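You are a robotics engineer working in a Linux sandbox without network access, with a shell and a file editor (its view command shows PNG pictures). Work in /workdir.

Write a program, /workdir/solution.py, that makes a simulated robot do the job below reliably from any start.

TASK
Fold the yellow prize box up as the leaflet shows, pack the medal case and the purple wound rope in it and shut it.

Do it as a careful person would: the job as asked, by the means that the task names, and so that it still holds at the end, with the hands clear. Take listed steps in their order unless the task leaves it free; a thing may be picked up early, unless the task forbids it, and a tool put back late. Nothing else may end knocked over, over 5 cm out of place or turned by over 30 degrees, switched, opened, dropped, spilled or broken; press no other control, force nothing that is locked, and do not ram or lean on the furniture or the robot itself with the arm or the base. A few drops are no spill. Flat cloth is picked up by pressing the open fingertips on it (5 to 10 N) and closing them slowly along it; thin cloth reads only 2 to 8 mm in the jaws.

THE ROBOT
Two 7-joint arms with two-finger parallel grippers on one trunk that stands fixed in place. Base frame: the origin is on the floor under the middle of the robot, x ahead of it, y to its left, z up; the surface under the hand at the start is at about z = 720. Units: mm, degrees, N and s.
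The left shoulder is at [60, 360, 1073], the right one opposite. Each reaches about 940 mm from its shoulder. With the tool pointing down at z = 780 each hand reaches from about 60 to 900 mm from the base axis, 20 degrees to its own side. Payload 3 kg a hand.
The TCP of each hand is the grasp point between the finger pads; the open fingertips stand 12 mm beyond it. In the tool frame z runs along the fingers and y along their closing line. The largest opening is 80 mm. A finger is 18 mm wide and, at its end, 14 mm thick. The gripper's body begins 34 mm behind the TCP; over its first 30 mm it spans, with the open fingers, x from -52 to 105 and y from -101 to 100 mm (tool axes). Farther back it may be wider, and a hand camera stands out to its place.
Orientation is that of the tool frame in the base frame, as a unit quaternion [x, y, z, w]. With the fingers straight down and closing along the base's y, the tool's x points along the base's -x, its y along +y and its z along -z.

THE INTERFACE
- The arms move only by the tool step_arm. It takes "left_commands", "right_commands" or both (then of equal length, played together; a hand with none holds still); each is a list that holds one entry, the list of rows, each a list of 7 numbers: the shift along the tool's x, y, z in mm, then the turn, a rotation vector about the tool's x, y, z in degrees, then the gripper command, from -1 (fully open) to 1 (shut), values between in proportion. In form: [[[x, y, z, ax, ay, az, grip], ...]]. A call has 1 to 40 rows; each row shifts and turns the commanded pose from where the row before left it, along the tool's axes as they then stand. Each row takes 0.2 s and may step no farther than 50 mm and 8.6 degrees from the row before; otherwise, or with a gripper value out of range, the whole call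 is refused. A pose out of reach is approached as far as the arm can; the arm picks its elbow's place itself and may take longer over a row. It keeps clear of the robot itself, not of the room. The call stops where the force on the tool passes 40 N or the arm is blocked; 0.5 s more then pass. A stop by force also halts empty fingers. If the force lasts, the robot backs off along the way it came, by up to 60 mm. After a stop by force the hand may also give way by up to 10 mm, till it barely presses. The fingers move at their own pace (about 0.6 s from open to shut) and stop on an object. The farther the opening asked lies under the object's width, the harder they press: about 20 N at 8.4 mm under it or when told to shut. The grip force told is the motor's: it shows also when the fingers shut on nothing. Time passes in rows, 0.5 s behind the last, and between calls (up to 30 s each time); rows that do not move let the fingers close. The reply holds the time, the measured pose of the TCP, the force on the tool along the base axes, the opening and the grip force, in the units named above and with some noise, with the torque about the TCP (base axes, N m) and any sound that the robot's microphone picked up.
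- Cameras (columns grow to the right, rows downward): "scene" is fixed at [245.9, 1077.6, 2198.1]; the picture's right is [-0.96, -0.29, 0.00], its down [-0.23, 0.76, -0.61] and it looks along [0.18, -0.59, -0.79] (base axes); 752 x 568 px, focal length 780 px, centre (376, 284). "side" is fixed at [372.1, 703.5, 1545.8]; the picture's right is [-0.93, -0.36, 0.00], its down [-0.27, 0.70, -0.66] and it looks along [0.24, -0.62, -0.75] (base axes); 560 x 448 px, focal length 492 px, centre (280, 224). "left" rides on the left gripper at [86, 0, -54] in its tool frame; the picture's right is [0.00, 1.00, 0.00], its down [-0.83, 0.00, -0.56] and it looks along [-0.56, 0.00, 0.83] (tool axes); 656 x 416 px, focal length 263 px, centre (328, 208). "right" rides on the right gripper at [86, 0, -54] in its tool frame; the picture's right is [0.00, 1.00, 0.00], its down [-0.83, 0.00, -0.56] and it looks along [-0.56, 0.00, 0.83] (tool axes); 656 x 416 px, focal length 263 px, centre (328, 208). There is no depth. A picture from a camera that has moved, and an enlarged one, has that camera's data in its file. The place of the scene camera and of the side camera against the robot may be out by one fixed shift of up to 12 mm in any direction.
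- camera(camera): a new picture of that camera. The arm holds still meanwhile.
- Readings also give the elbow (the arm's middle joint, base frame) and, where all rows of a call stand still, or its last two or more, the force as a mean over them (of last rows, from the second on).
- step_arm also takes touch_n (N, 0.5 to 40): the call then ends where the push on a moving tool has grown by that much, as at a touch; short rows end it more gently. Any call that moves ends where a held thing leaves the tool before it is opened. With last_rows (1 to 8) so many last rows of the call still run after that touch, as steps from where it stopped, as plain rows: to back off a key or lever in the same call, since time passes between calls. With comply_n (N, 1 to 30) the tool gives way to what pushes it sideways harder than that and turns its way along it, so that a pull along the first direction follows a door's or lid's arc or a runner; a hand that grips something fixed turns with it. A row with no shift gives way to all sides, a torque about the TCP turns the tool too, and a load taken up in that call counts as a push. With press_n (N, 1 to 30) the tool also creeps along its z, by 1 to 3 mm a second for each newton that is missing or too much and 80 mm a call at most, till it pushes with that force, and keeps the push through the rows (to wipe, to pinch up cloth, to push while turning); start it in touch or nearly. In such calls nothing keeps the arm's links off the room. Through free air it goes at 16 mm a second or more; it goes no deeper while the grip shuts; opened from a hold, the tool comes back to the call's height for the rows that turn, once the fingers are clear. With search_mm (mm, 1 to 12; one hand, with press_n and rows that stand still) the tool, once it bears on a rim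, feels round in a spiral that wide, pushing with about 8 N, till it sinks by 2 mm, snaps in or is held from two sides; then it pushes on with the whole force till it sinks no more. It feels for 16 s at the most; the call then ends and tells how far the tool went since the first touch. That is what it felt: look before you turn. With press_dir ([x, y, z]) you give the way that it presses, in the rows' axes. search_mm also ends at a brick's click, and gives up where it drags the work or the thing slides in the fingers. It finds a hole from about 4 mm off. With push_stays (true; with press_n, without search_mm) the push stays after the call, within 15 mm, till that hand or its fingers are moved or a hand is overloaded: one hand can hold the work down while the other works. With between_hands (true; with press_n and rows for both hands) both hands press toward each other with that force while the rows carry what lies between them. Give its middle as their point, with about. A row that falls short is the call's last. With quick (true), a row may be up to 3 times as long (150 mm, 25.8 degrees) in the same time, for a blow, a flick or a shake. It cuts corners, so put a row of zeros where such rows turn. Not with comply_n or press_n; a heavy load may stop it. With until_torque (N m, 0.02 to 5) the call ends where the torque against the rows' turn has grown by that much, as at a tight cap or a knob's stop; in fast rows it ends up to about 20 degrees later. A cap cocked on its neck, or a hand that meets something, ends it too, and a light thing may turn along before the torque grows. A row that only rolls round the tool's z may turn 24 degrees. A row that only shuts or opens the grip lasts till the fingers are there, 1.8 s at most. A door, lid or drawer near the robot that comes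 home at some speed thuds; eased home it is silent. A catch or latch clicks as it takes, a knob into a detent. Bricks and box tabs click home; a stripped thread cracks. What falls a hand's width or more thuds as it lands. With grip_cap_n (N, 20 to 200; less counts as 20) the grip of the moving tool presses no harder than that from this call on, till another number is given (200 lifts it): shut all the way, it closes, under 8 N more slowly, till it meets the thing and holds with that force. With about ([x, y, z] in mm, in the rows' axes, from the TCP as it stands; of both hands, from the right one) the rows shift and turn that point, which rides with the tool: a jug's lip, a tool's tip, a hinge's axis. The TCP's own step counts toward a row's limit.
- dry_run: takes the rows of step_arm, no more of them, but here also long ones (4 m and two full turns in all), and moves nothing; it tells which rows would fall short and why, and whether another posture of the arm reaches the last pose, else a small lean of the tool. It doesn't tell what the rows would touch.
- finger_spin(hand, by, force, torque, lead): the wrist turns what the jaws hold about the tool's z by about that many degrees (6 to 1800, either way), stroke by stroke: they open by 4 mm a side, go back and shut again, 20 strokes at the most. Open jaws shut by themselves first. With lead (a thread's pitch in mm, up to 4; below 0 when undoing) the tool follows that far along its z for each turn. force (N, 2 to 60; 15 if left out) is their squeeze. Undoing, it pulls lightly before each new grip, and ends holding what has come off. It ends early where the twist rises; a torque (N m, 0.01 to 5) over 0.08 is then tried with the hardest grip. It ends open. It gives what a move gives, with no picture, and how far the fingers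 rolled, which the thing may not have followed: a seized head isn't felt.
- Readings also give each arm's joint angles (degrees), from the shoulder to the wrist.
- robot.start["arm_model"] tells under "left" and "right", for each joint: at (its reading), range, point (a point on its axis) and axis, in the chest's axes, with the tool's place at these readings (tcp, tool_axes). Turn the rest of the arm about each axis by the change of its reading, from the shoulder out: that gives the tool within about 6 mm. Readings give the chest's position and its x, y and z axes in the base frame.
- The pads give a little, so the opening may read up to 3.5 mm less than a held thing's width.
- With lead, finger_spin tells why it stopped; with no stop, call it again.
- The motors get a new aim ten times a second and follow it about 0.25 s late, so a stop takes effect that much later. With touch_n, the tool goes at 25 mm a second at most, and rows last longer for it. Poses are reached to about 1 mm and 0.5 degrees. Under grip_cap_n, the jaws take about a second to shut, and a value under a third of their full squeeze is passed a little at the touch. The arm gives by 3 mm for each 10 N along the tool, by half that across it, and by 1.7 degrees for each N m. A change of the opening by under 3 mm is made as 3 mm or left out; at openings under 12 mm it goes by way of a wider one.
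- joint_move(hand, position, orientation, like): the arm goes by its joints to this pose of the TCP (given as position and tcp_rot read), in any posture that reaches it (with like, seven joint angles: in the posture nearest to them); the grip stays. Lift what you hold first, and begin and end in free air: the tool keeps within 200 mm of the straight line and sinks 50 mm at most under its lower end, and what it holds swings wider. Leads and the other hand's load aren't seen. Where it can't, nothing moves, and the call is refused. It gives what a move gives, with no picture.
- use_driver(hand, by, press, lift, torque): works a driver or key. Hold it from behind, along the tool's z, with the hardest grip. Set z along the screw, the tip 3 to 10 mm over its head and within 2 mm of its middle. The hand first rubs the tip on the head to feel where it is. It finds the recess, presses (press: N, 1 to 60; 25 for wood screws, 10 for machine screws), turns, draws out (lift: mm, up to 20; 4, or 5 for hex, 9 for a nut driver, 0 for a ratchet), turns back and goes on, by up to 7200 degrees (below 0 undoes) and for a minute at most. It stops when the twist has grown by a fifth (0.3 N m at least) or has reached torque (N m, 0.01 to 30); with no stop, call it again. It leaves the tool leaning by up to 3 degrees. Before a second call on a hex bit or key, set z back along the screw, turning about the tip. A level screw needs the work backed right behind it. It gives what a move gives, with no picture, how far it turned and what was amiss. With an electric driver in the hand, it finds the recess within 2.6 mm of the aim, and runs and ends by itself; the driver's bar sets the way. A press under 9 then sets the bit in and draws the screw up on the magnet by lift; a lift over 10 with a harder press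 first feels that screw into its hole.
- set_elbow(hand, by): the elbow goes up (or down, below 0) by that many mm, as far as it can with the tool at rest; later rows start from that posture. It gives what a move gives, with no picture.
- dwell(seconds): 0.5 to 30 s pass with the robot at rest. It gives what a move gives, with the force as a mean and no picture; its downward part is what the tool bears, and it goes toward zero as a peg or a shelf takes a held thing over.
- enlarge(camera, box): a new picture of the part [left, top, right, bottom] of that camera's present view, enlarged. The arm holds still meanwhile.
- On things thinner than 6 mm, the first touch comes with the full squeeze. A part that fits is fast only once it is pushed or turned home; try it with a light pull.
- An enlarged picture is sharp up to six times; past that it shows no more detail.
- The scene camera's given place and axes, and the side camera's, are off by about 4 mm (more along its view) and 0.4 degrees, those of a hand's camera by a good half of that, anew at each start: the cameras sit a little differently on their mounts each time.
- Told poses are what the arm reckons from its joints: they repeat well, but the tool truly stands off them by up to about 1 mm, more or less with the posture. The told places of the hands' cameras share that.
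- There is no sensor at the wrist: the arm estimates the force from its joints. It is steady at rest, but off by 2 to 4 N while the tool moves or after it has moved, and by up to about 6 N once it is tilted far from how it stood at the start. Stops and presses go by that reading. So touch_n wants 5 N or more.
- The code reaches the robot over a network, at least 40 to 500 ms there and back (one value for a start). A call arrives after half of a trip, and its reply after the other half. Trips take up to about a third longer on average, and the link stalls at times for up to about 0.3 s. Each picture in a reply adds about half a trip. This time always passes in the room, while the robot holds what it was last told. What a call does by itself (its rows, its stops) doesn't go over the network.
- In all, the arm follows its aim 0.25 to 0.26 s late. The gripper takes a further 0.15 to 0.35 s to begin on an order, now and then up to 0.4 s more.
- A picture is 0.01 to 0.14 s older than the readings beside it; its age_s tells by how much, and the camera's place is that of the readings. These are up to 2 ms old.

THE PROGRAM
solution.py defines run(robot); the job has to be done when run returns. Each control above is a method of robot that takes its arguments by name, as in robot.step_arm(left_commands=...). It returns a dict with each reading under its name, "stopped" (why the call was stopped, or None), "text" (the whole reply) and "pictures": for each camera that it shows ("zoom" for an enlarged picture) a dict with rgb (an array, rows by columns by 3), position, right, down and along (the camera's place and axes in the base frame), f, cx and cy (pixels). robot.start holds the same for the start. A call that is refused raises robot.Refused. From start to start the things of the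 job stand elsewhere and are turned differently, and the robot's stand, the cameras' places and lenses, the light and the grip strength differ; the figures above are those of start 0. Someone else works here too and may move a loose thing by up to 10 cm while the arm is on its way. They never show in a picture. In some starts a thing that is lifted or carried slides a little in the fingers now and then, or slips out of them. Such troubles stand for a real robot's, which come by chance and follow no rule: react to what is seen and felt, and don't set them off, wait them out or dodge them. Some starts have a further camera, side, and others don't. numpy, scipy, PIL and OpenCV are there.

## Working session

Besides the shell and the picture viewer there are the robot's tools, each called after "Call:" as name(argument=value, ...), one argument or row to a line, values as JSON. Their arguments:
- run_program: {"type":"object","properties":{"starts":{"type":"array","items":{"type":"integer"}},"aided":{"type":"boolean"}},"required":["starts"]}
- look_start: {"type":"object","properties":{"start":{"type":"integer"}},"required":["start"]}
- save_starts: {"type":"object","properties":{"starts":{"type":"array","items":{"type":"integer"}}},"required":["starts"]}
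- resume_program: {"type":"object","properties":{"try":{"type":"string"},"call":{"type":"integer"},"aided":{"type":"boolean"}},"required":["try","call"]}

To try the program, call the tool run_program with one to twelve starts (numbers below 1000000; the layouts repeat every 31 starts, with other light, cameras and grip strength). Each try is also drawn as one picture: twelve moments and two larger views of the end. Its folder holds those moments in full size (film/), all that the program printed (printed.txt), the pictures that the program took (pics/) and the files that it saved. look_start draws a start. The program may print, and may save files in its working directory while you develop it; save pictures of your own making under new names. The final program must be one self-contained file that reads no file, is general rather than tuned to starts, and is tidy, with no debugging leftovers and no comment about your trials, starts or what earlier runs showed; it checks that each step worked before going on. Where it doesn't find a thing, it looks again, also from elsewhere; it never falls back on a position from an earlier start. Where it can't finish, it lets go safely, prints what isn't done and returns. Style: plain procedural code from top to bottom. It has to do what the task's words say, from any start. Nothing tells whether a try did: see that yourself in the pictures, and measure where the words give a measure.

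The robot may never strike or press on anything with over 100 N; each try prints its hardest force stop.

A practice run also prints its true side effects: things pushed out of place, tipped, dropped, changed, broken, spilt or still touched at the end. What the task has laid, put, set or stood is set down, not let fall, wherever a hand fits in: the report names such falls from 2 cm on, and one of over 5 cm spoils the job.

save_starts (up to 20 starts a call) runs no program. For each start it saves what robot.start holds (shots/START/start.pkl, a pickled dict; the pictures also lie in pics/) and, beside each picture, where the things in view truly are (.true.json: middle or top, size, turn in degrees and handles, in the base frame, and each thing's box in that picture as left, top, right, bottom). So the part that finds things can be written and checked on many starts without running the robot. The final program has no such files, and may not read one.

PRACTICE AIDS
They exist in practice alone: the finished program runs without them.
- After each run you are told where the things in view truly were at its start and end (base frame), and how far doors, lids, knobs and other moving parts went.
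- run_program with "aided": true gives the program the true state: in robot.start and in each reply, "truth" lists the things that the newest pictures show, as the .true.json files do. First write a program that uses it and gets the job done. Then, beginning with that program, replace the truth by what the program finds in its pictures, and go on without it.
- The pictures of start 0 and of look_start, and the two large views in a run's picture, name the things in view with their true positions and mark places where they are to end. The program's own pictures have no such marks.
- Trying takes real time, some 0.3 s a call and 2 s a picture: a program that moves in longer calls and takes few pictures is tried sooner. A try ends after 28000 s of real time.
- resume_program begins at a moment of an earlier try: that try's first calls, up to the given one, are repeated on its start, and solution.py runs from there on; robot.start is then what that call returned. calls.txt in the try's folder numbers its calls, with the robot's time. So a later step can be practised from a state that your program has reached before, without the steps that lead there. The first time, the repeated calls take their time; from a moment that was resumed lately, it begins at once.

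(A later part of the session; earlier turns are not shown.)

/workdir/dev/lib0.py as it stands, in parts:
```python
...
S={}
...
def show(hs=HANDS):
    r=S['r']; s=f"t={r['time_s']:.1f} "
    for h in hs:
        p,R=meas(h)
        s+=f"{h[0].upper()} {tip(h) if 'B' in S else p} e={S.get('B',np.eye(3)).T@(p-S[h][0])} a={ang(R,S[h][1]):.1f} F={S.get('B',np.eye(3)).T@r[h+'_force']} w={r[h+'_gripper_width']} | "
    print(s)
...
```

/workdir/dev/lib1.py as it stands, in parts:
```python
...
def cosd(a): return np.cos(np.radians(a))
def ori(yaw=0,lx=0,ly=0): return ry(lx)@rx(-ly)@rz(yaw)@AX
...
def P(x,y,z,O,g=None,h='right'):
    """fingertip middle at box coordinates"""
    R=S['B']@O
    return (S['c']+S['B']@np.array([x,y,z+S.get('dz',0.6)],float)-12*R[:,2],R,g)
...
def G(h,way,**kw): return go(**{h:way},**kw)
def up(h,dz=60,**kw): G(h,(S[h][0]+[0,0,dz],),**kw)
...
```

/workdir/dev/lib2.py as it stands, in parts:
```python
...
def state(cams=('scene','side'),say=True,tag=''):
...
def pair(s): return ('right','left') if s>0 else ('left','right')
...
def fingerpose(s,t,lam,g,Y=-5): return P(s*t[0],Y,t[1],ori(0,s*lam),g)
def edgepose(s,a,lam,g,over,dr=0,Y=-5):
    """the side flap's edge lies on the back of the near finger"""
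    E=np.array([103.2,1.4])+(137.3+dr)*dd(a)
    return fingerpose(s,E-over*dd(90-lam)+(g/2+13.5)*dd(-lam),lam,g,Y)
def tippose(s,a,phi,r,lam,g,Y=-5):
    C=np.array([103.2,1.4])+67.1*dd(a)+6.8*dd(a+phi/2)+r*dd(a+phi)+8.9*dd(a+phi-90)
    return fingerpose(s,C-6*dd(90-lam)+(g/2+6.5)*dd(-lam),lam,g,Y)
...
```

Call:
resume_program(
  try="runs/065_start18",
  call=249,
  aided=true,
)

```text
start 18: the program ran to its end; ended at 422 s after 8 calls; force stops 0; side effects: prize box left back ear is still touched; prize box right inner is still touched; picture: runs/066_start18/film.png
truly, at the start (base frame, mm): yellow prize box middle [506.0, 49.0, 721.0], turned -82.0 degrees; medal case middle [592.0, -296.0, 728.0], turned 169.0 degrees; yellow prize box inside top [510.0, 50.0, 723.0], turned -82.0 degrees; purple wound rope middle [644.0, 465.0, 736.0], turned -83.0 degrees; yellow prize box right inner wall middle [534.0, -159.0, 721.0], turned to 0.0 degrees (shut 90.0, open 0.0); yellow prize box right wall top middle [529.0, -123.0, 721.0], turned to 0.0 degrees (shut 90.0, open 0.0); yellow prize box right outer wall middle [524.0, -86.0, 721.0], turned to -0.0 degrees (shut 90.0, open 0.0); yellow prize box right front ear middle [436.0, -86.0, 721.0], turned to -0.0 degrees (shut 90.0, open 0.0); yellow prize box right back ear middle [609.0, -63.0, 721.0], turned to 0.0 degrees (shut 90.0, open 0.0); yellow prize box left inner wall middle [479.0, 258.0, 721.0], turned to 0.0 degrees (shut 90.0, open 0.0); yellow prize box left wall top middle [484.0, 222.0, 721.0], turned to 0.0 degrees (shut 90.0, open 0.0); yellow prize box right lid wing middle [696.0, -43.0, 721.0], turned to 0.0 degrees (shut 90.0, open 0.0); yellow prize box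 left back ear middle [577.0, 184.0, 721.0], turned to 0.0 degrees (shut 90.0, open 0.0); yellow prize box left outer wall middle [488.0, 185.0, 721.0], turned to -0.0 degrees (shut 90.0, open 0.0); yellow prize box front wall middle [418.0, 38.0, 721.0], turned to 0.0 degrees (shut 90.0, open 0.0); yellow prize box left lid wing middle [666.0, 188.0, 721.0], turned to 0.0 degrees (shut 90.0, open 0.0)
truly, at the end (base frame, mm): yellow prize box middle [442.0, 15.0, 722.0], turned -89.0 degrees; medal case middle [592.0, -296.0, 728.0], turned 169.0 degrees; yellow prize box inside top [446.0, 15.0, 723.0], turned -89.0 degrees; purple wound rope middle [644.0, 465.0, 736.0], turned -83.0 degrees; yellow prize box left back ear middle [473.0, 116.0, 755.0], turned to 89.9 degrees (shut 90.0, open 0.0); yellow prize box right inner wall middle [444.0, -89.0, 829.0], turned to 5.2 degrees (shut 90.0, open 0.0); yellow prize box left front ear middle [407.0, 113.0, 755.0], turned to 92.1 degrees (shut 90.0, open 0.0); yellow prize box left outer wall middle [440.0, 149.0, 734.0], turned to 22.6 degrees (shut 90.0, open 0.0); yellow prize box right wall top middle [444.0, -93.0, 793.0], turned to 5.8 degrees (shut 90.0, open 0.0); yellow prize box right lid wing middle [506.0, -100.0, 843.0], turned to 0.2 degrees (shut 90.0, open 0.0); yellow prize box left wall top middle [439.0, 184.0, 748.0], turned to 0.9 degrees (shut 90.0, open 0.0); yellow prize box left lid wing middle [502.0, 133.0, 842.0], turned to 0.2 degrees (shut 90.0, open 0.0); yellow prize box right outer wall middle [444.0, -91.0, 756.0], turned to 85.8 degrees (shut 90.0, open 0.0); yellow prize box right front ear middle [411.0, -85.0, 756.0], turned to 90.0 degrees (shut 90.0, open 0.0); yellow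 prize box left inner wall middle [439.0, 217.0, 763.0], turned to 1.0 degrees (shut 90.0, open 0.0); yellow prize box right back ear middle [477.0, -83.0, 756.0], turned to 93.1 degrees (shut 90.0, open 0.0)
truly, parts that move: yellow prize box right inner wall turns from 90 (shut) to 0 (open) degrees: 0 at the start, 0 to 5.2 on the way, 5.2 at the end; yellow prize box right wall top turns from 90 (shut) to 0 (open) degrees: 0 at the start, 0 to 5.8 on the way, 5.8 at the end; yellow prize box right outer wall turns from 90 (shut) to 0 (open) degrees: -0 at the start, -0 to 85.8 on the way, 85.8 at the end; yellow prize box right front ear turns from 90 (shut) to 0 (open) degrees: -0 at the start, -0 to 90.1 on the way, 90 at the end; yellow prize box right back ear turns from 90 (shut) to 0 (open) degrees: 0 at the start, 0 to 93.2 on the way, 93.1 at the end; yellow prize box left inner wall turns from 90 (shut) to 0 (open) degrees: 0 at the start, -0.2 to 9.2 on the way, 1 at the end; yellow prize box left wall top turns from 90 (shut) to 0 (open) degrees: 0 at the start, -0.1 to 10 on the way, 0.9 at the end; yellow prize box right lid wing turns from 90 (shut) to 0 (open) degrees: 0 at the start, 0 to 0.2 on the way, 0.2 at the end
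 [] t=414 box [442.9  14.7] -88.7 tilt 0 back=87 bearL=90 fearL=92 front=86 innerL=1 innerR=1 outerL=23 topL=1 topR=1
 [up] t=421 box [442.2  15.1] -89.0 tilt 0 back?=87 bearL=90 bearR=93 fearL=92 fearR=90 front?=86 innerL=1 innerR=5 outerL=23 outerR=86 topL=1 topR=6
  HANDS -12 body body 9 of 10
 [FAILED] t=421 box [442.2  15.1] -89.0 tilt 0 back?=87 bearL=90 bearR=93 fearL=92 fearR=90 front?=86 innerL=1 innerR=5 outerL=23 outerR=86 topL=1 topR=6
```

```bash
cd /workdir; cat >> dev/lib2.py <<'E'
def roll(s,g=50):
    h,o=pair(s); n='RL'[s<0]; S['moving']=['outer'+n,'top'+n,'inner'+n]
    a0=23; B,c=S['B'],S['c']
    def st(t):
        state(tag=t); S['B'],S['c']=B,c
    G(h,[edgepose(s,a0+20,25,g,18,35),edgepose(s,a0,25,g,18,15)],quiet=True)
    G(h,[edgepose(s,a,25,g,18) for a in range(25,66,5)]+[tippose(s,a,0,55,25,g) for a in range(70,91,5)],v=60,quiet=True)
    G(h,[tippose(s,90,f,np.interp(f,[0,90],[55,42]),np.interp(f,[30,90],[25,20]),g) for f in range(10,91,10)],v=50,quiet=True); show(); st('level')
    G(h,fingerpose(s,(90,28),20,g),v=40,quiet=True); st('down')
    for g,lam in ((38,17),(26,14),(16,11)):
        G(h,fingerpose(s,(107-g/2*cosd(lam),28),lam,None),v=30,quiet=True)
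        G(h,(None,None,g),hold=2,quiet=True)
    show(); st(g)
def seat(s):
    h,o=pair(s)
    G(h,fingerpose(s,(99,27),0,None),v=30,quiet=True); state(tag='upright')
    G(h,(None,None,0),hold=6,grip_cap_n=20); state(tag='shut'); print(S['r'][h+'_grasp_force'])
    G(h,(None,),hold=8,press_n=28); state(tag='pressed')
    G(h,(None,None,30),hold=3,quiet=True); up(h,6,quiet=True); state(tag='open')
E
cat > dev/e25.py <<'E'
def job(robot):
    state(); S['A'].update(front=86,bearR=93,fearR=90,outerR=23); S['leftg']=0
    roll(1)
    S['moving']=['bearL','back','lid','tuck','wingL']
    G('left',(None,None,30),hold=3); state(tag='L open')
    p,R=S['left']
    G('left',[(p-R[:,2]*60,),P(-200,-5,160,ori(0),50)],quiet=True); state(tag='L away')
    seat(1)
    G('right',(None,None,0),hold=5,grip_cap_n=20)
    roll(-1)
    G('right',(None,None,30),hold=3,quiet=True); G('right',[P(100,-5,90,ori(0),30),P(200,-5,130,ori(0),30)],quiet=True)
    seat(-1)
    up('left',70); state(tag='up')
E
./m dev/e25.py
```

```text
(no output)
```

Call:
resume_program(
  try="runs/065_start18",
  call=249,
  aided=true,
)

```text
start 18: the program ran to its end; ended at 427 s after 10 calls; force stops 0; side effects: prize box left back ear is still touched; prize box right inner is still touched; picture: runs/067_start18/film.png
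truly, at the start (base frame, mm): yellow prize box middle [506.0, 49.0, 721.0], turned -82.0 degrees; medal case middle [592.0, -296.0, 728.0], turned 169.0 degrees; yellow prize box inside top [510.0, 50.0, 723.0], turned -82.0 degrees; purple wound rope middle [644.0, 465.0, 736.0], turned -83.0 degrees; yellow prize box right inner wall middle [534.0, -159.0, 721.0], turned to 0.0 degrees (shut 90.0, open 0.0); yellow prize box right wall top middle [529.0, -123.0, 721.0], turned to 0.0 degrees (shut 90.0, open 0.0); yellow prize box right outer wall middle [524.0, -86.0, 721.0], turned to -0.0 degrees (shut 90.0, open 0.0); yellow prize box right front ear middle [436.0, -86.0, 721.0], turned to -0.0 degrees (shut 90.0, open 0.0); yellow prize box right back ear middle [609.0, -63.0, 721.0], turned to 0.0 degrees (shut 90.0, open 0.0); yellow prize box left inner wall middle [479.0, 258.0, 721.0], turned to 0.0 degrees (shut 90.0, open 0.0); yellow prize box left wall top middle [484.0, 222.0, 721.0], turned to 0.0 degrees (shut 90.0, open 0.0); yellow prize box right lid wing middle [696.0, -43.0, 721.0], turned to 0.0 degrees (shut 90.0, open 0.0); yellow prize box left back ear middle [577.0, 184.0, 721.0], turned to 0.0 degrees (shut 90.0, open 0.0); yellow prize box left outer wall middle [488.0, 185.0, 721.0], turned to -0.0 degrees (shut 90.0, open 0.0); yellow prize box front wall middle [418.0, 38.0, 721.0], turned to 0.0 degrees (shut 90.0, open 0.0); yellow prize box left lid wing middle [666.0, 188.0, 721.0], turned to 0.0 degrees (shut 90.0, open 0.0)
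truly, at the end (base frame, mm): yellow prize box middle [442.0, 15.0, 721.0], turned -89.0 degrees; medal case middle [592.0, -296.0, 728.0], turned 169.0 degrees; yellow prize box inside top [446.0, 15.0, 723.0], turned -89.0 degrees; purple wound rope middle [644.0, 465.0, 736.0], turned -83.0 degrees; yellow prize box right wall top middle [443.0, -85.0, 789.0], turned to 74.6 degrees (shut 90.0, open 0.0); yellow prize box left back ear middle [473.0, 116.0, 755.0], turned to 90.1 degrees (shut 90.0, open 0.0); yellow prize box right inner wall middle [443.0, -49.0, 793.0], turned to 10.7 degrees (shut 90.0, open 0.0); yellow prize box right outer wall middle [443.0, -88.0, 755.0], turned to 89.4 degrees (shut 90.0, open 0.0); yellow prize box right front ear middle [410.0, -85.0, 755.0], turned to 90.2 degrees (shut 90.0, open 0.0); yellow prize box left front ear middle [407.0, 114.0, 755.0], turned to 92.1 degrees (shut 90.0, open 0.0); yellow prize box left outer wall middle [440.0, 150.0, 734.0], turned to 22.6 degrees (shut 90.0, open 0.0); yellow prize box left wall top middle [439.0, 184.0, 749.0], turned to 0.9 degrees (shut 90.0, open 0.0); yellow prize box left lid wing middle [502.0, 133.0, 842.0], turned to 0.2 degrees (shut 90.0, open 0.0); yellow prize box right lid wing middle [505.0, -100.0, 842.0], turned to 0.2 degrees (shut 90.0, open 0.0); yellow prize box left inner wall middle [439.0, 217.0, 764.0], turned to 1.0 degrees (shut 90.0, open 0.0); yellow prize box back wall middle [499.0, 16.0, 755.0], turned to 87.2 degrees (shut 90.0, open 0.0)
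truly, parts that move: yellow prize box right inner wall turns from 90 (shut) to 0 (open) degrees: 0 at the start, 0 to 11.1 on the way, 10.7 at the end; yellow prize box right wall top turns from 90 (shut) to 0 (open) degrees: 0 at the start, 0 to 74.6 on the way, 74.6 at the end; yellow prize box right outer wall turns from 90 (shut) to 0 (open) degrees: -0 at the start, -0 to 89.6 on the way, 89.4 at the end; yellow prize box right front ear turns from 90 (shut) to 0 (open) degrees: -0 at the start, -0 to 90.2 on the way, 90.2 at the end; yellow prize box right back ear turns from 90 (shut) to 0 (open) degrees: 0 at the start, 0 to 93.1 on the way, 93.1 at the end; yellow prize box left inner wall turns from 90 (shut) to 0 (open) degrees: 0 at the start, 0 to 1 on the way, 1 at the end; yellow prize box left wall top turns from 90 (shut) to 0 (open) degrees: 0 at the start, 0 to 0.9 on the way, 0.9 at the end; yellow prize box right lid wing turns from 90 (shut) to 0 (open) degrees: 0 at the start, 0 to 0.2 on the way, 0.2 at the end
 [] t=414 box [442.9  14.7] -88.7 tilt 0 back=87 bearL=90 fearL=92 front=86 innerL=1 innerR=1 outerL=23 topL=1 topR=1
t=424.7 L [-101.8   23.2   42.2] e=[-0.2 -0.1  0. ] a=0.2 F=[-1.1 -0.7  1.7] w=2.1 | R [83.8 -4.1 66.8] e=[-0.   0.9  0.9] a=0.5 F=[-0.3 -0.2  0.8] w=49.7 | 
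 [level] t=425 box [441.8  15.5] -89.2 tilt 0 back?=87 bearL=90 bearR=93 fearL=92 fearR=90 front?=86 innerL=1 innerR=11 outerL=23 outerR=89 topL=1 topR=74
   >> right hand out of reach, approached as far as the arm can: row 1 (row 1: the arm would meet the other arm; short by 8.0 mm and 0.0 degrees)
t=426.1 R [83.6 -4.2 66.4] e=[-6.3  0.8 38.3] a=0.5 F=[-0.4  1.3  0.9] w=49.7 | 
time_s: 426.1
left_position: [458.8, 116.9, 773.8]
left_tcp_rot: [-0.01, 0.978, 0.002, 0.209]
left_force: [-0.6, 1.6, 1.5]
left_wrist_torque: [0.0, -0.2, -0.19]
left_gripper_width: 2.1
left_grasp_force: 44.9
left_joint angles: [-68.9, -58.6, 122.8, 138.5, 107.3, 23.6, -31.3]
left_elbow: [18.9, 62.2, 1199.9]
right_position: [440.7, -73.2, 798.2]
right_tcp_rot: [-0.012, 0.984, 0.178, -0.001]
right_force: [1.3, 0.4, 0.9]
right_wrist_torque: [0.1, 0.39, 0.14]
right_gripper_width: 49.7
right_grasp_force: 0.3
right_joint angles: [60.3, 22.0, -20.6, 139.2, 76.0, 23.7, -31.3]
right_elbow: [179.1, -209.0, 1337.1]
right hand out of reach, approached as far as the arm can: row 1 (row 1: the arm would meet the other arm; short by 8.0 mm and 0.0 degrees)
right joints allow a turn about the tool's z of: [150.0, -10.0]
chest position: [-0.2, -0.1, 1073.0]
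chest axes: [[1.0, 0.0, 0.0001], [0.0, 1.0, 0.0], [-0.0001, 0.0, 1.0]]
stops so far: 1, the hardest at 40 N
 [FAILED] t=426 box [441.8  15.5] -89.2 tilt 0 back?=87 bearL=90 bearR=93 fearL=92 fearR=90 front?=86 innerL=1 innerR=11 outerL=23 outerR=89 topL=1 topR=75
```

```bash
cd /workdir; cat $(ls -d runs/* | tail -1)/printed.txt | cut -c1-230 | head -22
```

```text
 [] t=414 box [442.9  14.7] -88.7 tilt 0 back=87 bearL=90 fearL=92 front=86 innerL=1 innerR=1 outerL=23 topL=1 topR=1
t=424.7 L [-101.8   23.2   42.2] e=[-0.2 -0.1  0. ] a=0.2 F=[-1.1 -0.7  1.7] w=2.1 | R [83.8 -4.1 66.8] e=[-0.   0.9  0.9] a=0.5 F=[-0.3 -0.2  0.8] w=49.7 | 
 [level] t=425 box [441.8  15.5] -89.2 tilt 0 back?=87 bearL=90 bearR=93 fearL=92 fearR=90 front?=86 innerL=1 innerR=11 outerL=23 outerR=89 topL=1 topR=74
   >> right hand out of reach, approached as far as the arm can: row 1 (row 1: the arm would meet the other arm; short by 8.0 mm and 0.0 degrees)
t=426.1 R [83.6 -4.2 66.4] e=[-6.3  0.8 38.3] a=0.5 F=[-0.4  1.3  0.9] w=49.7 | 
time_s: 426.1
left_position: [458.8, 116.9, 773.8]
left_tcp_rot: [-0.01, 0.978, 0.002, 0.209]
left_force: [-0.6, 1.6, 1.5]
left_wrist_torque: [0.0, -0.2, -0.19]
left_gripper_width: 2.1
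left_grasp_force: 44.9
left_joint angles: [-68.9, -58.6, 122.8, 138.5, 107.3, 23.6, -31.3]
left_elbow: [18.9, 62.2, 1199.9]
right_position: [440.7, -73.2, 798.2]
right_tcp_rot: [-0.012, 0.984, 0.178, -0.001]
right_force: [1.3, 0.4, 0.9]
right_wrist_torque: [0.1, 0.39, 0.14]
right_gripper_width: 49.7
right_grasp_force: 0.3
right_joint angles: [60.3, 22.0, -20.6, 139.2, 76.0, 23.7, -31.3]
right_elbow: [179.1, -209.0, 1337.1]
```

```bash
cd /workdir; ls; ls dev; wc -l dev/*.py; cat m
```

```text
__pycache__
dev
dump.py
geo.py
handshape.py
m
mk.sh
mo.py
mont.py
p1.py
pics
plan.py
rect.py
runs
shots
solution.py
start0
tfit.py
top.py
zz.py
chk.py
e1.py
e10.py
e11.py
e12.py
e13.py
e14.py
e15.py
e16.py
e17.py
e18.py
e19.py
e2.py
e20.py
e21.py
e22.py
e23.py
e24.py
e25.py
e3.py
e4.py
e5.py
e6.py
e7.py
e8.py
e9.py
lib0.py
lib1.py
lib2.py
main.py
model.py
   72 dev/chk.py
   17 dev/e1.py
   17 dev/e10.py
    9 dev/e11.py
   26 dev/e12.py
   26 dev/e13.py
   17 dev/e14.py
   21 dev/e15.py
   32 dev/e16.py
   15 dev/e17.py
    3 dev/e18.py
   18 dev/e19.py
   12 dev/e2.py
    8 dev/e20.py
   18 dev/e21.py
    6 dev/e22.py
   12 dev/e23.py
    6 dev/e24.py
   13 dev/e25.py
   35 dev/e3.py
   20 dev/e4.py
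   26 dev/e5.py
   14 dev/e6.py
   23 dev/e7.py
   27 dev/e8.py
   24 dev/e9.py
  112 dev/lib0.py
   51 dev/lib1.py
  438 dev/lib2.py
    5 dev/main.py
   29 dev/model.py
 1152 total
cat dev/lib0.py dev/lib1.py dev/model.py dev/chk.py dev/lib2.py dev/main.py "$@" > solution.py; python3 -m py_compile solution.py
```

```bash
cd /workdir; cat dev/lib0.py dev/lib1.py dev/model.py dev/chk.py dev/main.py
```

```text
import numpy as np, time
from scipy.spatial.transform import Rotation as Rot, Slerp
np.set_printoptions(precision=1,suppress=True,linewidth=200)
HANDS=('left','right')
S={}
def init(robot):
    S['robot']=robot; S['r']=robot.start; S['truth']={}
    for h in HANDS:
        sync(h); S[h+'g']=robot.start[h+'_gripper_width']
        if S[h+'g']<1.5: S[h+'g']=0
        if S[h+'g']>79: S[h+'g']=80
    note(robot.start)
def note(r):
    t=r.get('truth')
    if t:
        if isinstance(t,dict): t=t.get('things',t)
        for x in t: S['truth'][x['name'].replace('yellow prize box ','')]=x
def sync(h):
    S[h]=meas(h)
def meas(h):
    r=S['r']; return np.array(r[h+'_position'],float),Rot.from_quat(r[h+'_tcp_rot']).as_matrix()
def rz(a): return Rot.from_euler('z',a,degrees=True).as_matrix()
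def rx(a): return Rot.from_euler('x',a,degrees=True).as_matrix()
def ry(a): return Rot.from_euler('y',a,degrees=True).as_matrix()
DOWN=np.diag([-1.,1,-1])
def ang(A,B): return np.degrees(Rot.from_matrix(A.T@B).magnitude())
def split(h,R):
    z=R[:,2]; ax=np.cross([0,0,-1.],z); n=np.linalg.norm(ax)
    sw=ax/n*np.arctan2(n,-z[2]) if n>1e-9 else np.zeros(3)
    T=Rot.from_rotvec(-sw).as_matrix()@R@DOWN
    mid=65 if h=='right' else -65
    return np.array([*np.degrees(sw[:2]),(np.degrees(np.arctan2(T[1,0],T[0,0]))-mid+180)%360-180+mid])
def join(v): return Rot.from_rotvec([v[0],v[1],0],degrees=True).as_matrix()@rz(v[2])@DOWN
class Short(Exception): pass
def go(left=None,right=None,v=120,w=35,hold=0,quiet=False,**kw):
    """each: list of (p,R,opening) waypoints, same length for both hands"""
    way={h:x for h,x in (('left',left),('right',right)) if x is not None}
    way={h:(x if isinstance(x,list) else [x]) for h,x in way.items()}
    n=max(len(x) for x in way.values())
    cur={h:(S[h][0],S[h][1],S[h+'g']) for h in way}
    seq={h:[] for h in way}
    for i in range(n):
        nx={}
        for h,x in way.items():
            t=x[min(i,len(x)-1)]
            nx[h]=tuple(cur[h][k] if (k>=len(t) or t[k] is None) else t[k] for k in range(3))
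        vv=min([x[min(i,len(x)-1)][3] for x in way.values() if len(x[min(i,len(x)-1)])>3] or [v])
        m=max(max(np.linalg.norm(nx[h][0]-cur[h][0])/(vv*.2),np.linalg.norm(split(h,cur[h][1])-split(h,nx[h][1]))/(w*.2)) for h in way)
        m=max(1,int(np.ceil(m-1e-6)))
        for h in way:
            a,b=split(h,cur[h][1]),split(h,nx[h][1])
            for k in range(1,m+1):
                seq[h].append((cur[h][0]+(nx[h][0]-cur[h][0])*k/m,join(a+(b-a)*k/m),nx[h][2]))
        cur=nx
    if S.get('check',1): check(seq)
    for h in way: seq[h]+= [seq[h][-1]]*hold
    N=len(next(iter(seq.values())))
    for a in range(0,N,40):
        args={}
        for h in way:
            p,R=S[h]; rows=[]
            for q,Q,g in seq[h][a:a+40]:
                rows.append([*map(float,R.T@(q-p)),*map(float,Rot.from_matrix(R.T@Q).as_rotvec(degrees=True)),float(np.clip(1-g/40,-1,1))])
                p,R=q,Q
            S[h]=(p,R);S[h+'g']=g
            args[h+'_commands']=[rows]
        r=S['robot'].step_arm(**args,**kw); S['r']=r; note(r)
        for l in r['text'].split('\n'):
            if not l.startswith(('left_','right_','left joints','right joints','time_s','chest','stops so')) and l.strip(): print('   >>',l[:150])
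        if not quiet: show(way)
        if r['stopped'] or kw.get('press_n'):
            for h in (HANDS if r['stopped'] else way): sync(h)
            if r['stopped']: break
    if r['stopped'] and not kw.get('touch_n'):
        print('STOP',r['stopped'][:60])
        if not S.get('lax'): raise Short
    for h in way:
        p,R=meas(h)
        if np.linalg.norm(p-S[h][0])>14 or ang(R,S[h][1])>5:
            show(way); print(r['text']); raise Short
    return r
def show(hs=HANDS):
    r=S['r']; s=f"t={r['time_s']:.1f} "
    for h in hs:
        p,R=meas(h)
        s+=f"{h[0].upper()} {tip(h) if 'B' in S else p} e={S.get('B',np.eye(3)).T@(p-S[h][0])} a={ang(R,S[h][1]):.1f} F={S.get('B',np.eye(3)).T@r[h+'_force']} w={r[h+'_gripper_width']} | "
    print(s)
def look(c='scene'):
    r=S['robot'].camera(camera=c); note(r); return r
def boxframe():
    b=S['truth']['yellow prize box']
    c=np.array(b['centre'],float); c[2]=720
    return c,rz(b['yaw'])
def angles(c='scene'):
    S['truth']={k:v for k,v in S['truth'].items() if 'now' not in v}
    r=look(c)
    b=S['truth']['yellow prize box']
    print('  box',b['centre'],b['yaw'],b['tilt'],{k:v['now'] for k,v in sorted(S['truth'].items()) if 'now' in v and abs(v['now'])>0.5})
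def proj(pic,P):
    d=np.asarray(P,float)-pic['position']; z=d@pic['along']
    return np.stack([pic['cx']+pic['f']*(d@pic['right'])/z,pic['cy']+pic['f']*(d@pic['down'])/z],-1)
def zoom(c,P,mm):
    pic=S['robot'].start['pictures'].get(c) if c in('scene','side') else None
    if pic is None: pic=S.setdefault('cam'+c,None) if c in('scene','side') else None
    if pic is None:
        pic=look(c)['pictures'][c]; S['cam'+c]=pic
    u,v=proj(pic,P); s=pic['f']*mm/np.linalg.norm(P-pic['position'])
    H,Wd=pic['rgb'].shape[:2]
    b=[int(max(0,u-s*1.3)),int(max(0,v-s)),int(min(Wd,u+s*1.3)),int(min(H,v+s))]
    try:
        r=S['robot'].enlarge(camera=c,box=b); note(r); return r
    except Exception as e: print('zoom failed',e)
AX=np.array([[0,-1,0],[-1,0,0],[0,0,-1.]])
def sind(a): return np.sin(np.radians(a))
def cosd(a): return np.cos(np.radians(a))
def ori(yaw=0,lx=0,ly=0): return ry(lx)@rx(-ly)@rz(yaw)@AX
def frame():
    S['c'],S['B']=boxframe()
def P(x,y,z,O,g=None,h='right'):
    """fingertip middle at box coordinates"""
    R=S['B']@O
    return (S['c']+S['B']@np.array([x,y,z+S.get('dz',0.6)],float)-12*R[:,2],R,g)
def tip(h):
    p,R=meas(h); return S['B'].T@(p+12*R[:,2]-S['c'])-[0,0,S.get('dz',0.6)]
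def G(h,way,**kw): return go(**{h:way},**kw)
def up(h,dz=60,**kw): G(h,(S[h][0]+[0,0,dz],),**kw)
def hold_down(h,x,y,O,g=80,f=15,z=90):
    G(h,[P(x,y,z,O,g),P(x,y,14,O,g)],quiet=True)
    G(h,P(x,y,-5,O,g),touch_n=6,quiet=True)
    G(h,(None,),press_n=f,push_stays=True,hold=6,press_dir=list(map(float,S[h][1].T@[0,0,-1.])))
def ang_all(cams=('scene','side')):
    S['truth']={k:v for k,v in S['truth'].items() if 'now' not in v}
    for c in cams: look(c)
    b=S['truth']['yellow prize box']
    print('  box',b['centre'],b['yaw'],b['tilt'],{''.join(w[0] for w in k.split())+('2' if k=='left lid wing' or k=='right lid wing' else ''):v['now'] for k,v in sorted(S['truth'].items()) if 'now' in v and abs(v['now'])>0.5})
def slide_to(h,x,y,yaw):
    frame(); O=ori(0)
    hold_down(h,0,20,O,f=8)
    a=S['truth']['yellow prize box']['yaw']; c=S['c']; p,R=S[h]
    da=(yaw-a+180)%360-180
    way=[(c+(np.array([x,y,720])-c)*t+rz(da*t)@(p-c),rz(da*t)@R) for t in np.linspace(0,1,5)[1:]]
    G(h,way,v=60,w=20,press_n=8)
    up(h,80)
def lift(h,hinge,u,L,O,top=50,pre=1.5,z=70):
    hinge=np.array(hinge,float);u=np.array(u,float)
    at=lambda r,zz:P(*(hinge+u*r),zz,O,0)
    G(h,[at(L+24,z),at(L+24,10)],quiet=True)
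    G(h,at(L+24,-5),touch_n=5,quiet=True)
    z0=tip(h)[2]+0.1
    G(h,at(L+24,z0),quiet=True)
    G(h,at(L+8,z0),touch_n=5,v=10,quiet=True)
    r0=(tip(h)[:2]-hinge)@u; print('edge',r0-L,z0)
    G(h,[at(r0-L+(L-pre)*cosd(a),z0+(L-pre)*sind(a)) for a in (0,3,6,10,15,20,25,30,35,40,45,50,55,60) if a<=top],v=30,hold=10)
    G(h,at(L+24,L*sind(top)),quiet=True)
def fold(h,hinge,u,L,O,a0,a1,hold=25,back=70):
    hinge=np.array(hinge,float);u=np.array(u,float)
    at=lambda r,zz:P(*(hinge+u*r),zz,O,0)
    def arc(a):
        if a<=90: return at((L-1)*cosd(a)+1.4*sind(a)+14.3,max(1.5,1.4+L*sind(a)-10))
        return at((L-10)*cosd(a)+1.4*sind(a)+14.3,1.4+(L-10)*sind(a)-1.4*cosd(a))
    G(h,[at(L+24,max(1.5,1.4+L*sind(a0)-10))]+[arc(a) for a in np.arange(a0,a1+1,5)],v=60,hold=hold)
    ang_all(('scene',))
    G(h,[arc(a) for a in np.arange(a1,back-1,-5)]+[at(L+10,L)],v=80,quiet=True)
def _panels():
    P={'base':(None,(0,0),(0,1),[(-103.2,-55.5),(103.2,-55.5),(103.2,55.5),(-103.2,55.5)]),
       'front':('base',(0,-55.5),(0,-1),[(-100,-55.5),(-100,-122.3),(100,-122.3),(100,-55.5)]),
       'back':('base',(0,55.5),(0,1),[(-100,55.5),(100,55.5),(100,122.5),(-100,122.5)]),
       'lid':('back',(0,122.5),(0,1),[(-92,122.5),(92,122.5),(92,230.2),(-92,230.2)]),
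       'tuck':('lid',(0,230.2),(0,1),[(-86.5,230.2),(86.5,230.2),(86.5,271),(81,285),(66.5,291),(-66.5,291),(-81,285),(-86.5,271)])}
    for s,n in((1,'R'),(-1,'L')):
        m=lambda pts,t=1:[(s*x,t*y) for x,y in pts]
        ear=[(100,59),(145,59),(150,64),(150,106),(126,119),(100,120)]
        P['fear'+n]=('front',(s*100,0),(s,0),m(ear,-1))
        P['bear'+n]=('back',(s*100,0),(s,0),m(ear))
        P['outer'+n]=('base',(s*103.2,0),(s,0),m([(103.2,-55.5),(113,-57),(170.3,-57),(170.3,57),(113,57),(103.2,55.5)]))
        P['top'+n]=('outer'+n,(s*170.3,0),(s,0),m([(170.3,-53),(177.1,-53),(177.1,53),(170.3,53)]))
        P['inner'+n]=('top'+n,(s*177.1,0),(s,0),m([(177.1,-53),(240.5,-50),(240.5,50),(177.1,53)]))
        P['wing'+n]=('lid',(s*92,0),(s,0),m([(92,125),(100,125.5),(110,128.5),(126,139),(140,155),(149,170),(149,203),(92,222)]))
    return P
PANELS=_panels()
TN={'front wall':'front','back wall':'back','lid':'lid','tuck flap':'tuck'}
for _s,_n in(('right','R'),('left','L')):
    for _a,_b in(('front ear','fear'),('back ear','bear'),('outer wall','outer'),('wall top','top'),('inner wall','inner'),('lid wing','wing')): TN[_s+' '+_a]=_b+_n
def place(name,A):
    """rotation and shift that take a panel's flat points to the folded ones (box frame)"""
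    par,h,u,_=PANELS[name]
    if par is None: return np.eye(3),np.zeros(3)
    R0,t0=place(par,A)
    h=np.array([*h,1.4]); R=Rot.from_rotvec(np.radians(A.get(name,0))*np.array([u[1],-u[0],0.])).as_matrix()
    return R0@R,R0@(h-R@h)+t0
def on(name,A,x,y,z=1.4):
    R,t=place(name,A); return R@np.array([x,y,z],float)+t
import cv2
def samples(poly,s=3.):
    poly=np.array(poly,float);lo,hi=poly.min(0),poly.max(0)
    g=np.array([(x,y) for x in np.arange(lo[0],hi[0],s*2) for y in np.arange(lo[1],hi[1],s*2)])
    g=[p for p in g if cv2.pointPolygonTest(poly.astype('f4'),(float(p[0]),float(p[1])),False)>0]
    for a,b in zip(poly,np.roll(poly,-1,0)):
        n=int(np.linalg.norm(b-a)/s)+1; g+=[a+(b-a)*i/n for i in range(n)]
    return np.c_[np.array(g),np.full(len(g),1.4)]
SAM={n:samples(p[3]) for n,p in PANELS.items()}
def cloud(A,names=None):
    out=[];lab=[]
    for n in names or PANELS:
        R,t=place(n,A); out.append(SAM[n]@R.T+t); lab+=[n]*len(SAM[n])
    return np.vstack(out),np.array(lab)
from scipy.spatial import ConvexHull
def box(xs,ys,zs): return np.array([(x,y,z) for x in xs for y in ys for z in zs],float)
def cyl(r,z0,z1): return np.array([(r*cosd(a),r*sind(a),z) for a in range(0,360,30) for z in(z0,z1)])
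_c={}
def parts(g):
    if g in _c: return _c[g]
    Pp={}
    for s,n in((1,'+'),(-1,'-')):
        y=lambda *v:[s*(g/2+a) for a in v]
        Pp['pad'+n]=np.vstack([box((-9,9),y(0,14.5),(-5,9)),box((-6,6),y(0,14.5),(12,))])
        Pp['fing'+n]=np.vstack([box((-9,9),y(8,15),(-5,)),box((-10.5,10.5),y(18,26),(-22,))])
        Pp['carr'+n]=box((-10.5,10.5),y(9,26),(-22,-36))
    Pp['body']=np.vstack([box((-17,17),(-92,92),(-34,)),box((-21,21),(-102,102),(-44,)),box((-24,24),(-102,102),(-65,)),box((-29,29),(-96,96),(-100,)),box((-29,29),(-85,85),(-111,))])
    Pp['block']=box((-53,-30),(-17,17),(-45,-82))
    Pp['cam']=np.array([(x,y,z) for x,z in((96,-46),(111,-68),(91,-82),(76,-60)) for y in(-21,21)],float)
    Pp['brack']=np.array([(x,y,z) for x,z in((84,-68),(91,-82),(28,-95),(28,-86)) for y in(-12,12)],float)
    Pp['link7']=cyl(45,-111,-165)
    Pp['pilot']=box((-38,38),(-92,92),(-115,-150))
    Pp['link6']=cyl(50,-165,-270)
    _c[g]={k:(v,ConvexHull(v).equations) for k,v in Pp.items()}
    return _c[g]

_hp={}
def hpts(g):
    if g not in _hp:
        out=[]
        for k,(v,e) in parts(g).items():
            for s in ConvexHull(v).simplices:
                for w in [(a,b,4-a-b) for a in range(5) for b in range(5-a)]: out.append(np.array(w)/4@v[s])
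        _hp[g]=np.unique(np.round(out,1),axis=0)
    return _hp[g]
def gap(pose,pts,skip=()):
    p,R,g=pose; q=(pts-p)@R; best=(99,'',0)
    idx=np.nonzero(np.linalg.norm(q-[0,0,-110],axis=1)<220)[0]
    if not len(idx): return best
    for k,(v,e) in parts(round(g/4)*4).items():
        if k.rstrip('+-') in skip: continue
        d=(q[idx]@e[:,:3].T+e[:,3]).max(1); i=d.argmin()
        if d[i]<best[0]: best=(d[i],k,idx[i])
    return best
def handgap(a,b):
    x=gap(a,hpts(round(b[2]/4)*4)@b[1].T+b[0]); y=gap(b,hpts(round(a[2]/4)*4)@a[1].T+a[0])
    return min(x[0],y[0]),x[1],y[1]
def check(seq):
    N=len(next(iter(seq.values()))); worst=(99,); wc=(99,)
    if 'A' in S:
        pts,lab=cloud(S['A'],[n for n in PANELS if n not in S.get('moving',())]); pts=pts@S['B'].T+S['c']
    for i in sorted({*range(0,N,2),N-1}):
        cur={h:seq[h][i] if h in seq else (*S[h],S[h+'g']) for h in HANDS}
        d=handgap(cur['left'],cur['right'])
        if d[0]<worst[0]: worst=(*d,i)
        if 'A' in S:
            for h in seq:
                c=gap(cur[h],pts,('pad','fing'))
                if c[0]<wc[0]: wc=(c[0],h,c[1],lab[c[2]],i)
    if worst[0]<6: print(f'  HANDS {worst[0]:.0f}',*worst[1:],'of',N)
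    if wc[0]<4: print(f'  CARD {wc[0]-1.4:.0f}',*wc[1:],'of',N)
    if worst[0]<-3: raise Short
def run(robot):
    init(robot)
    try: job(robot)
    except Short:
        state(tag='FAILED')
```

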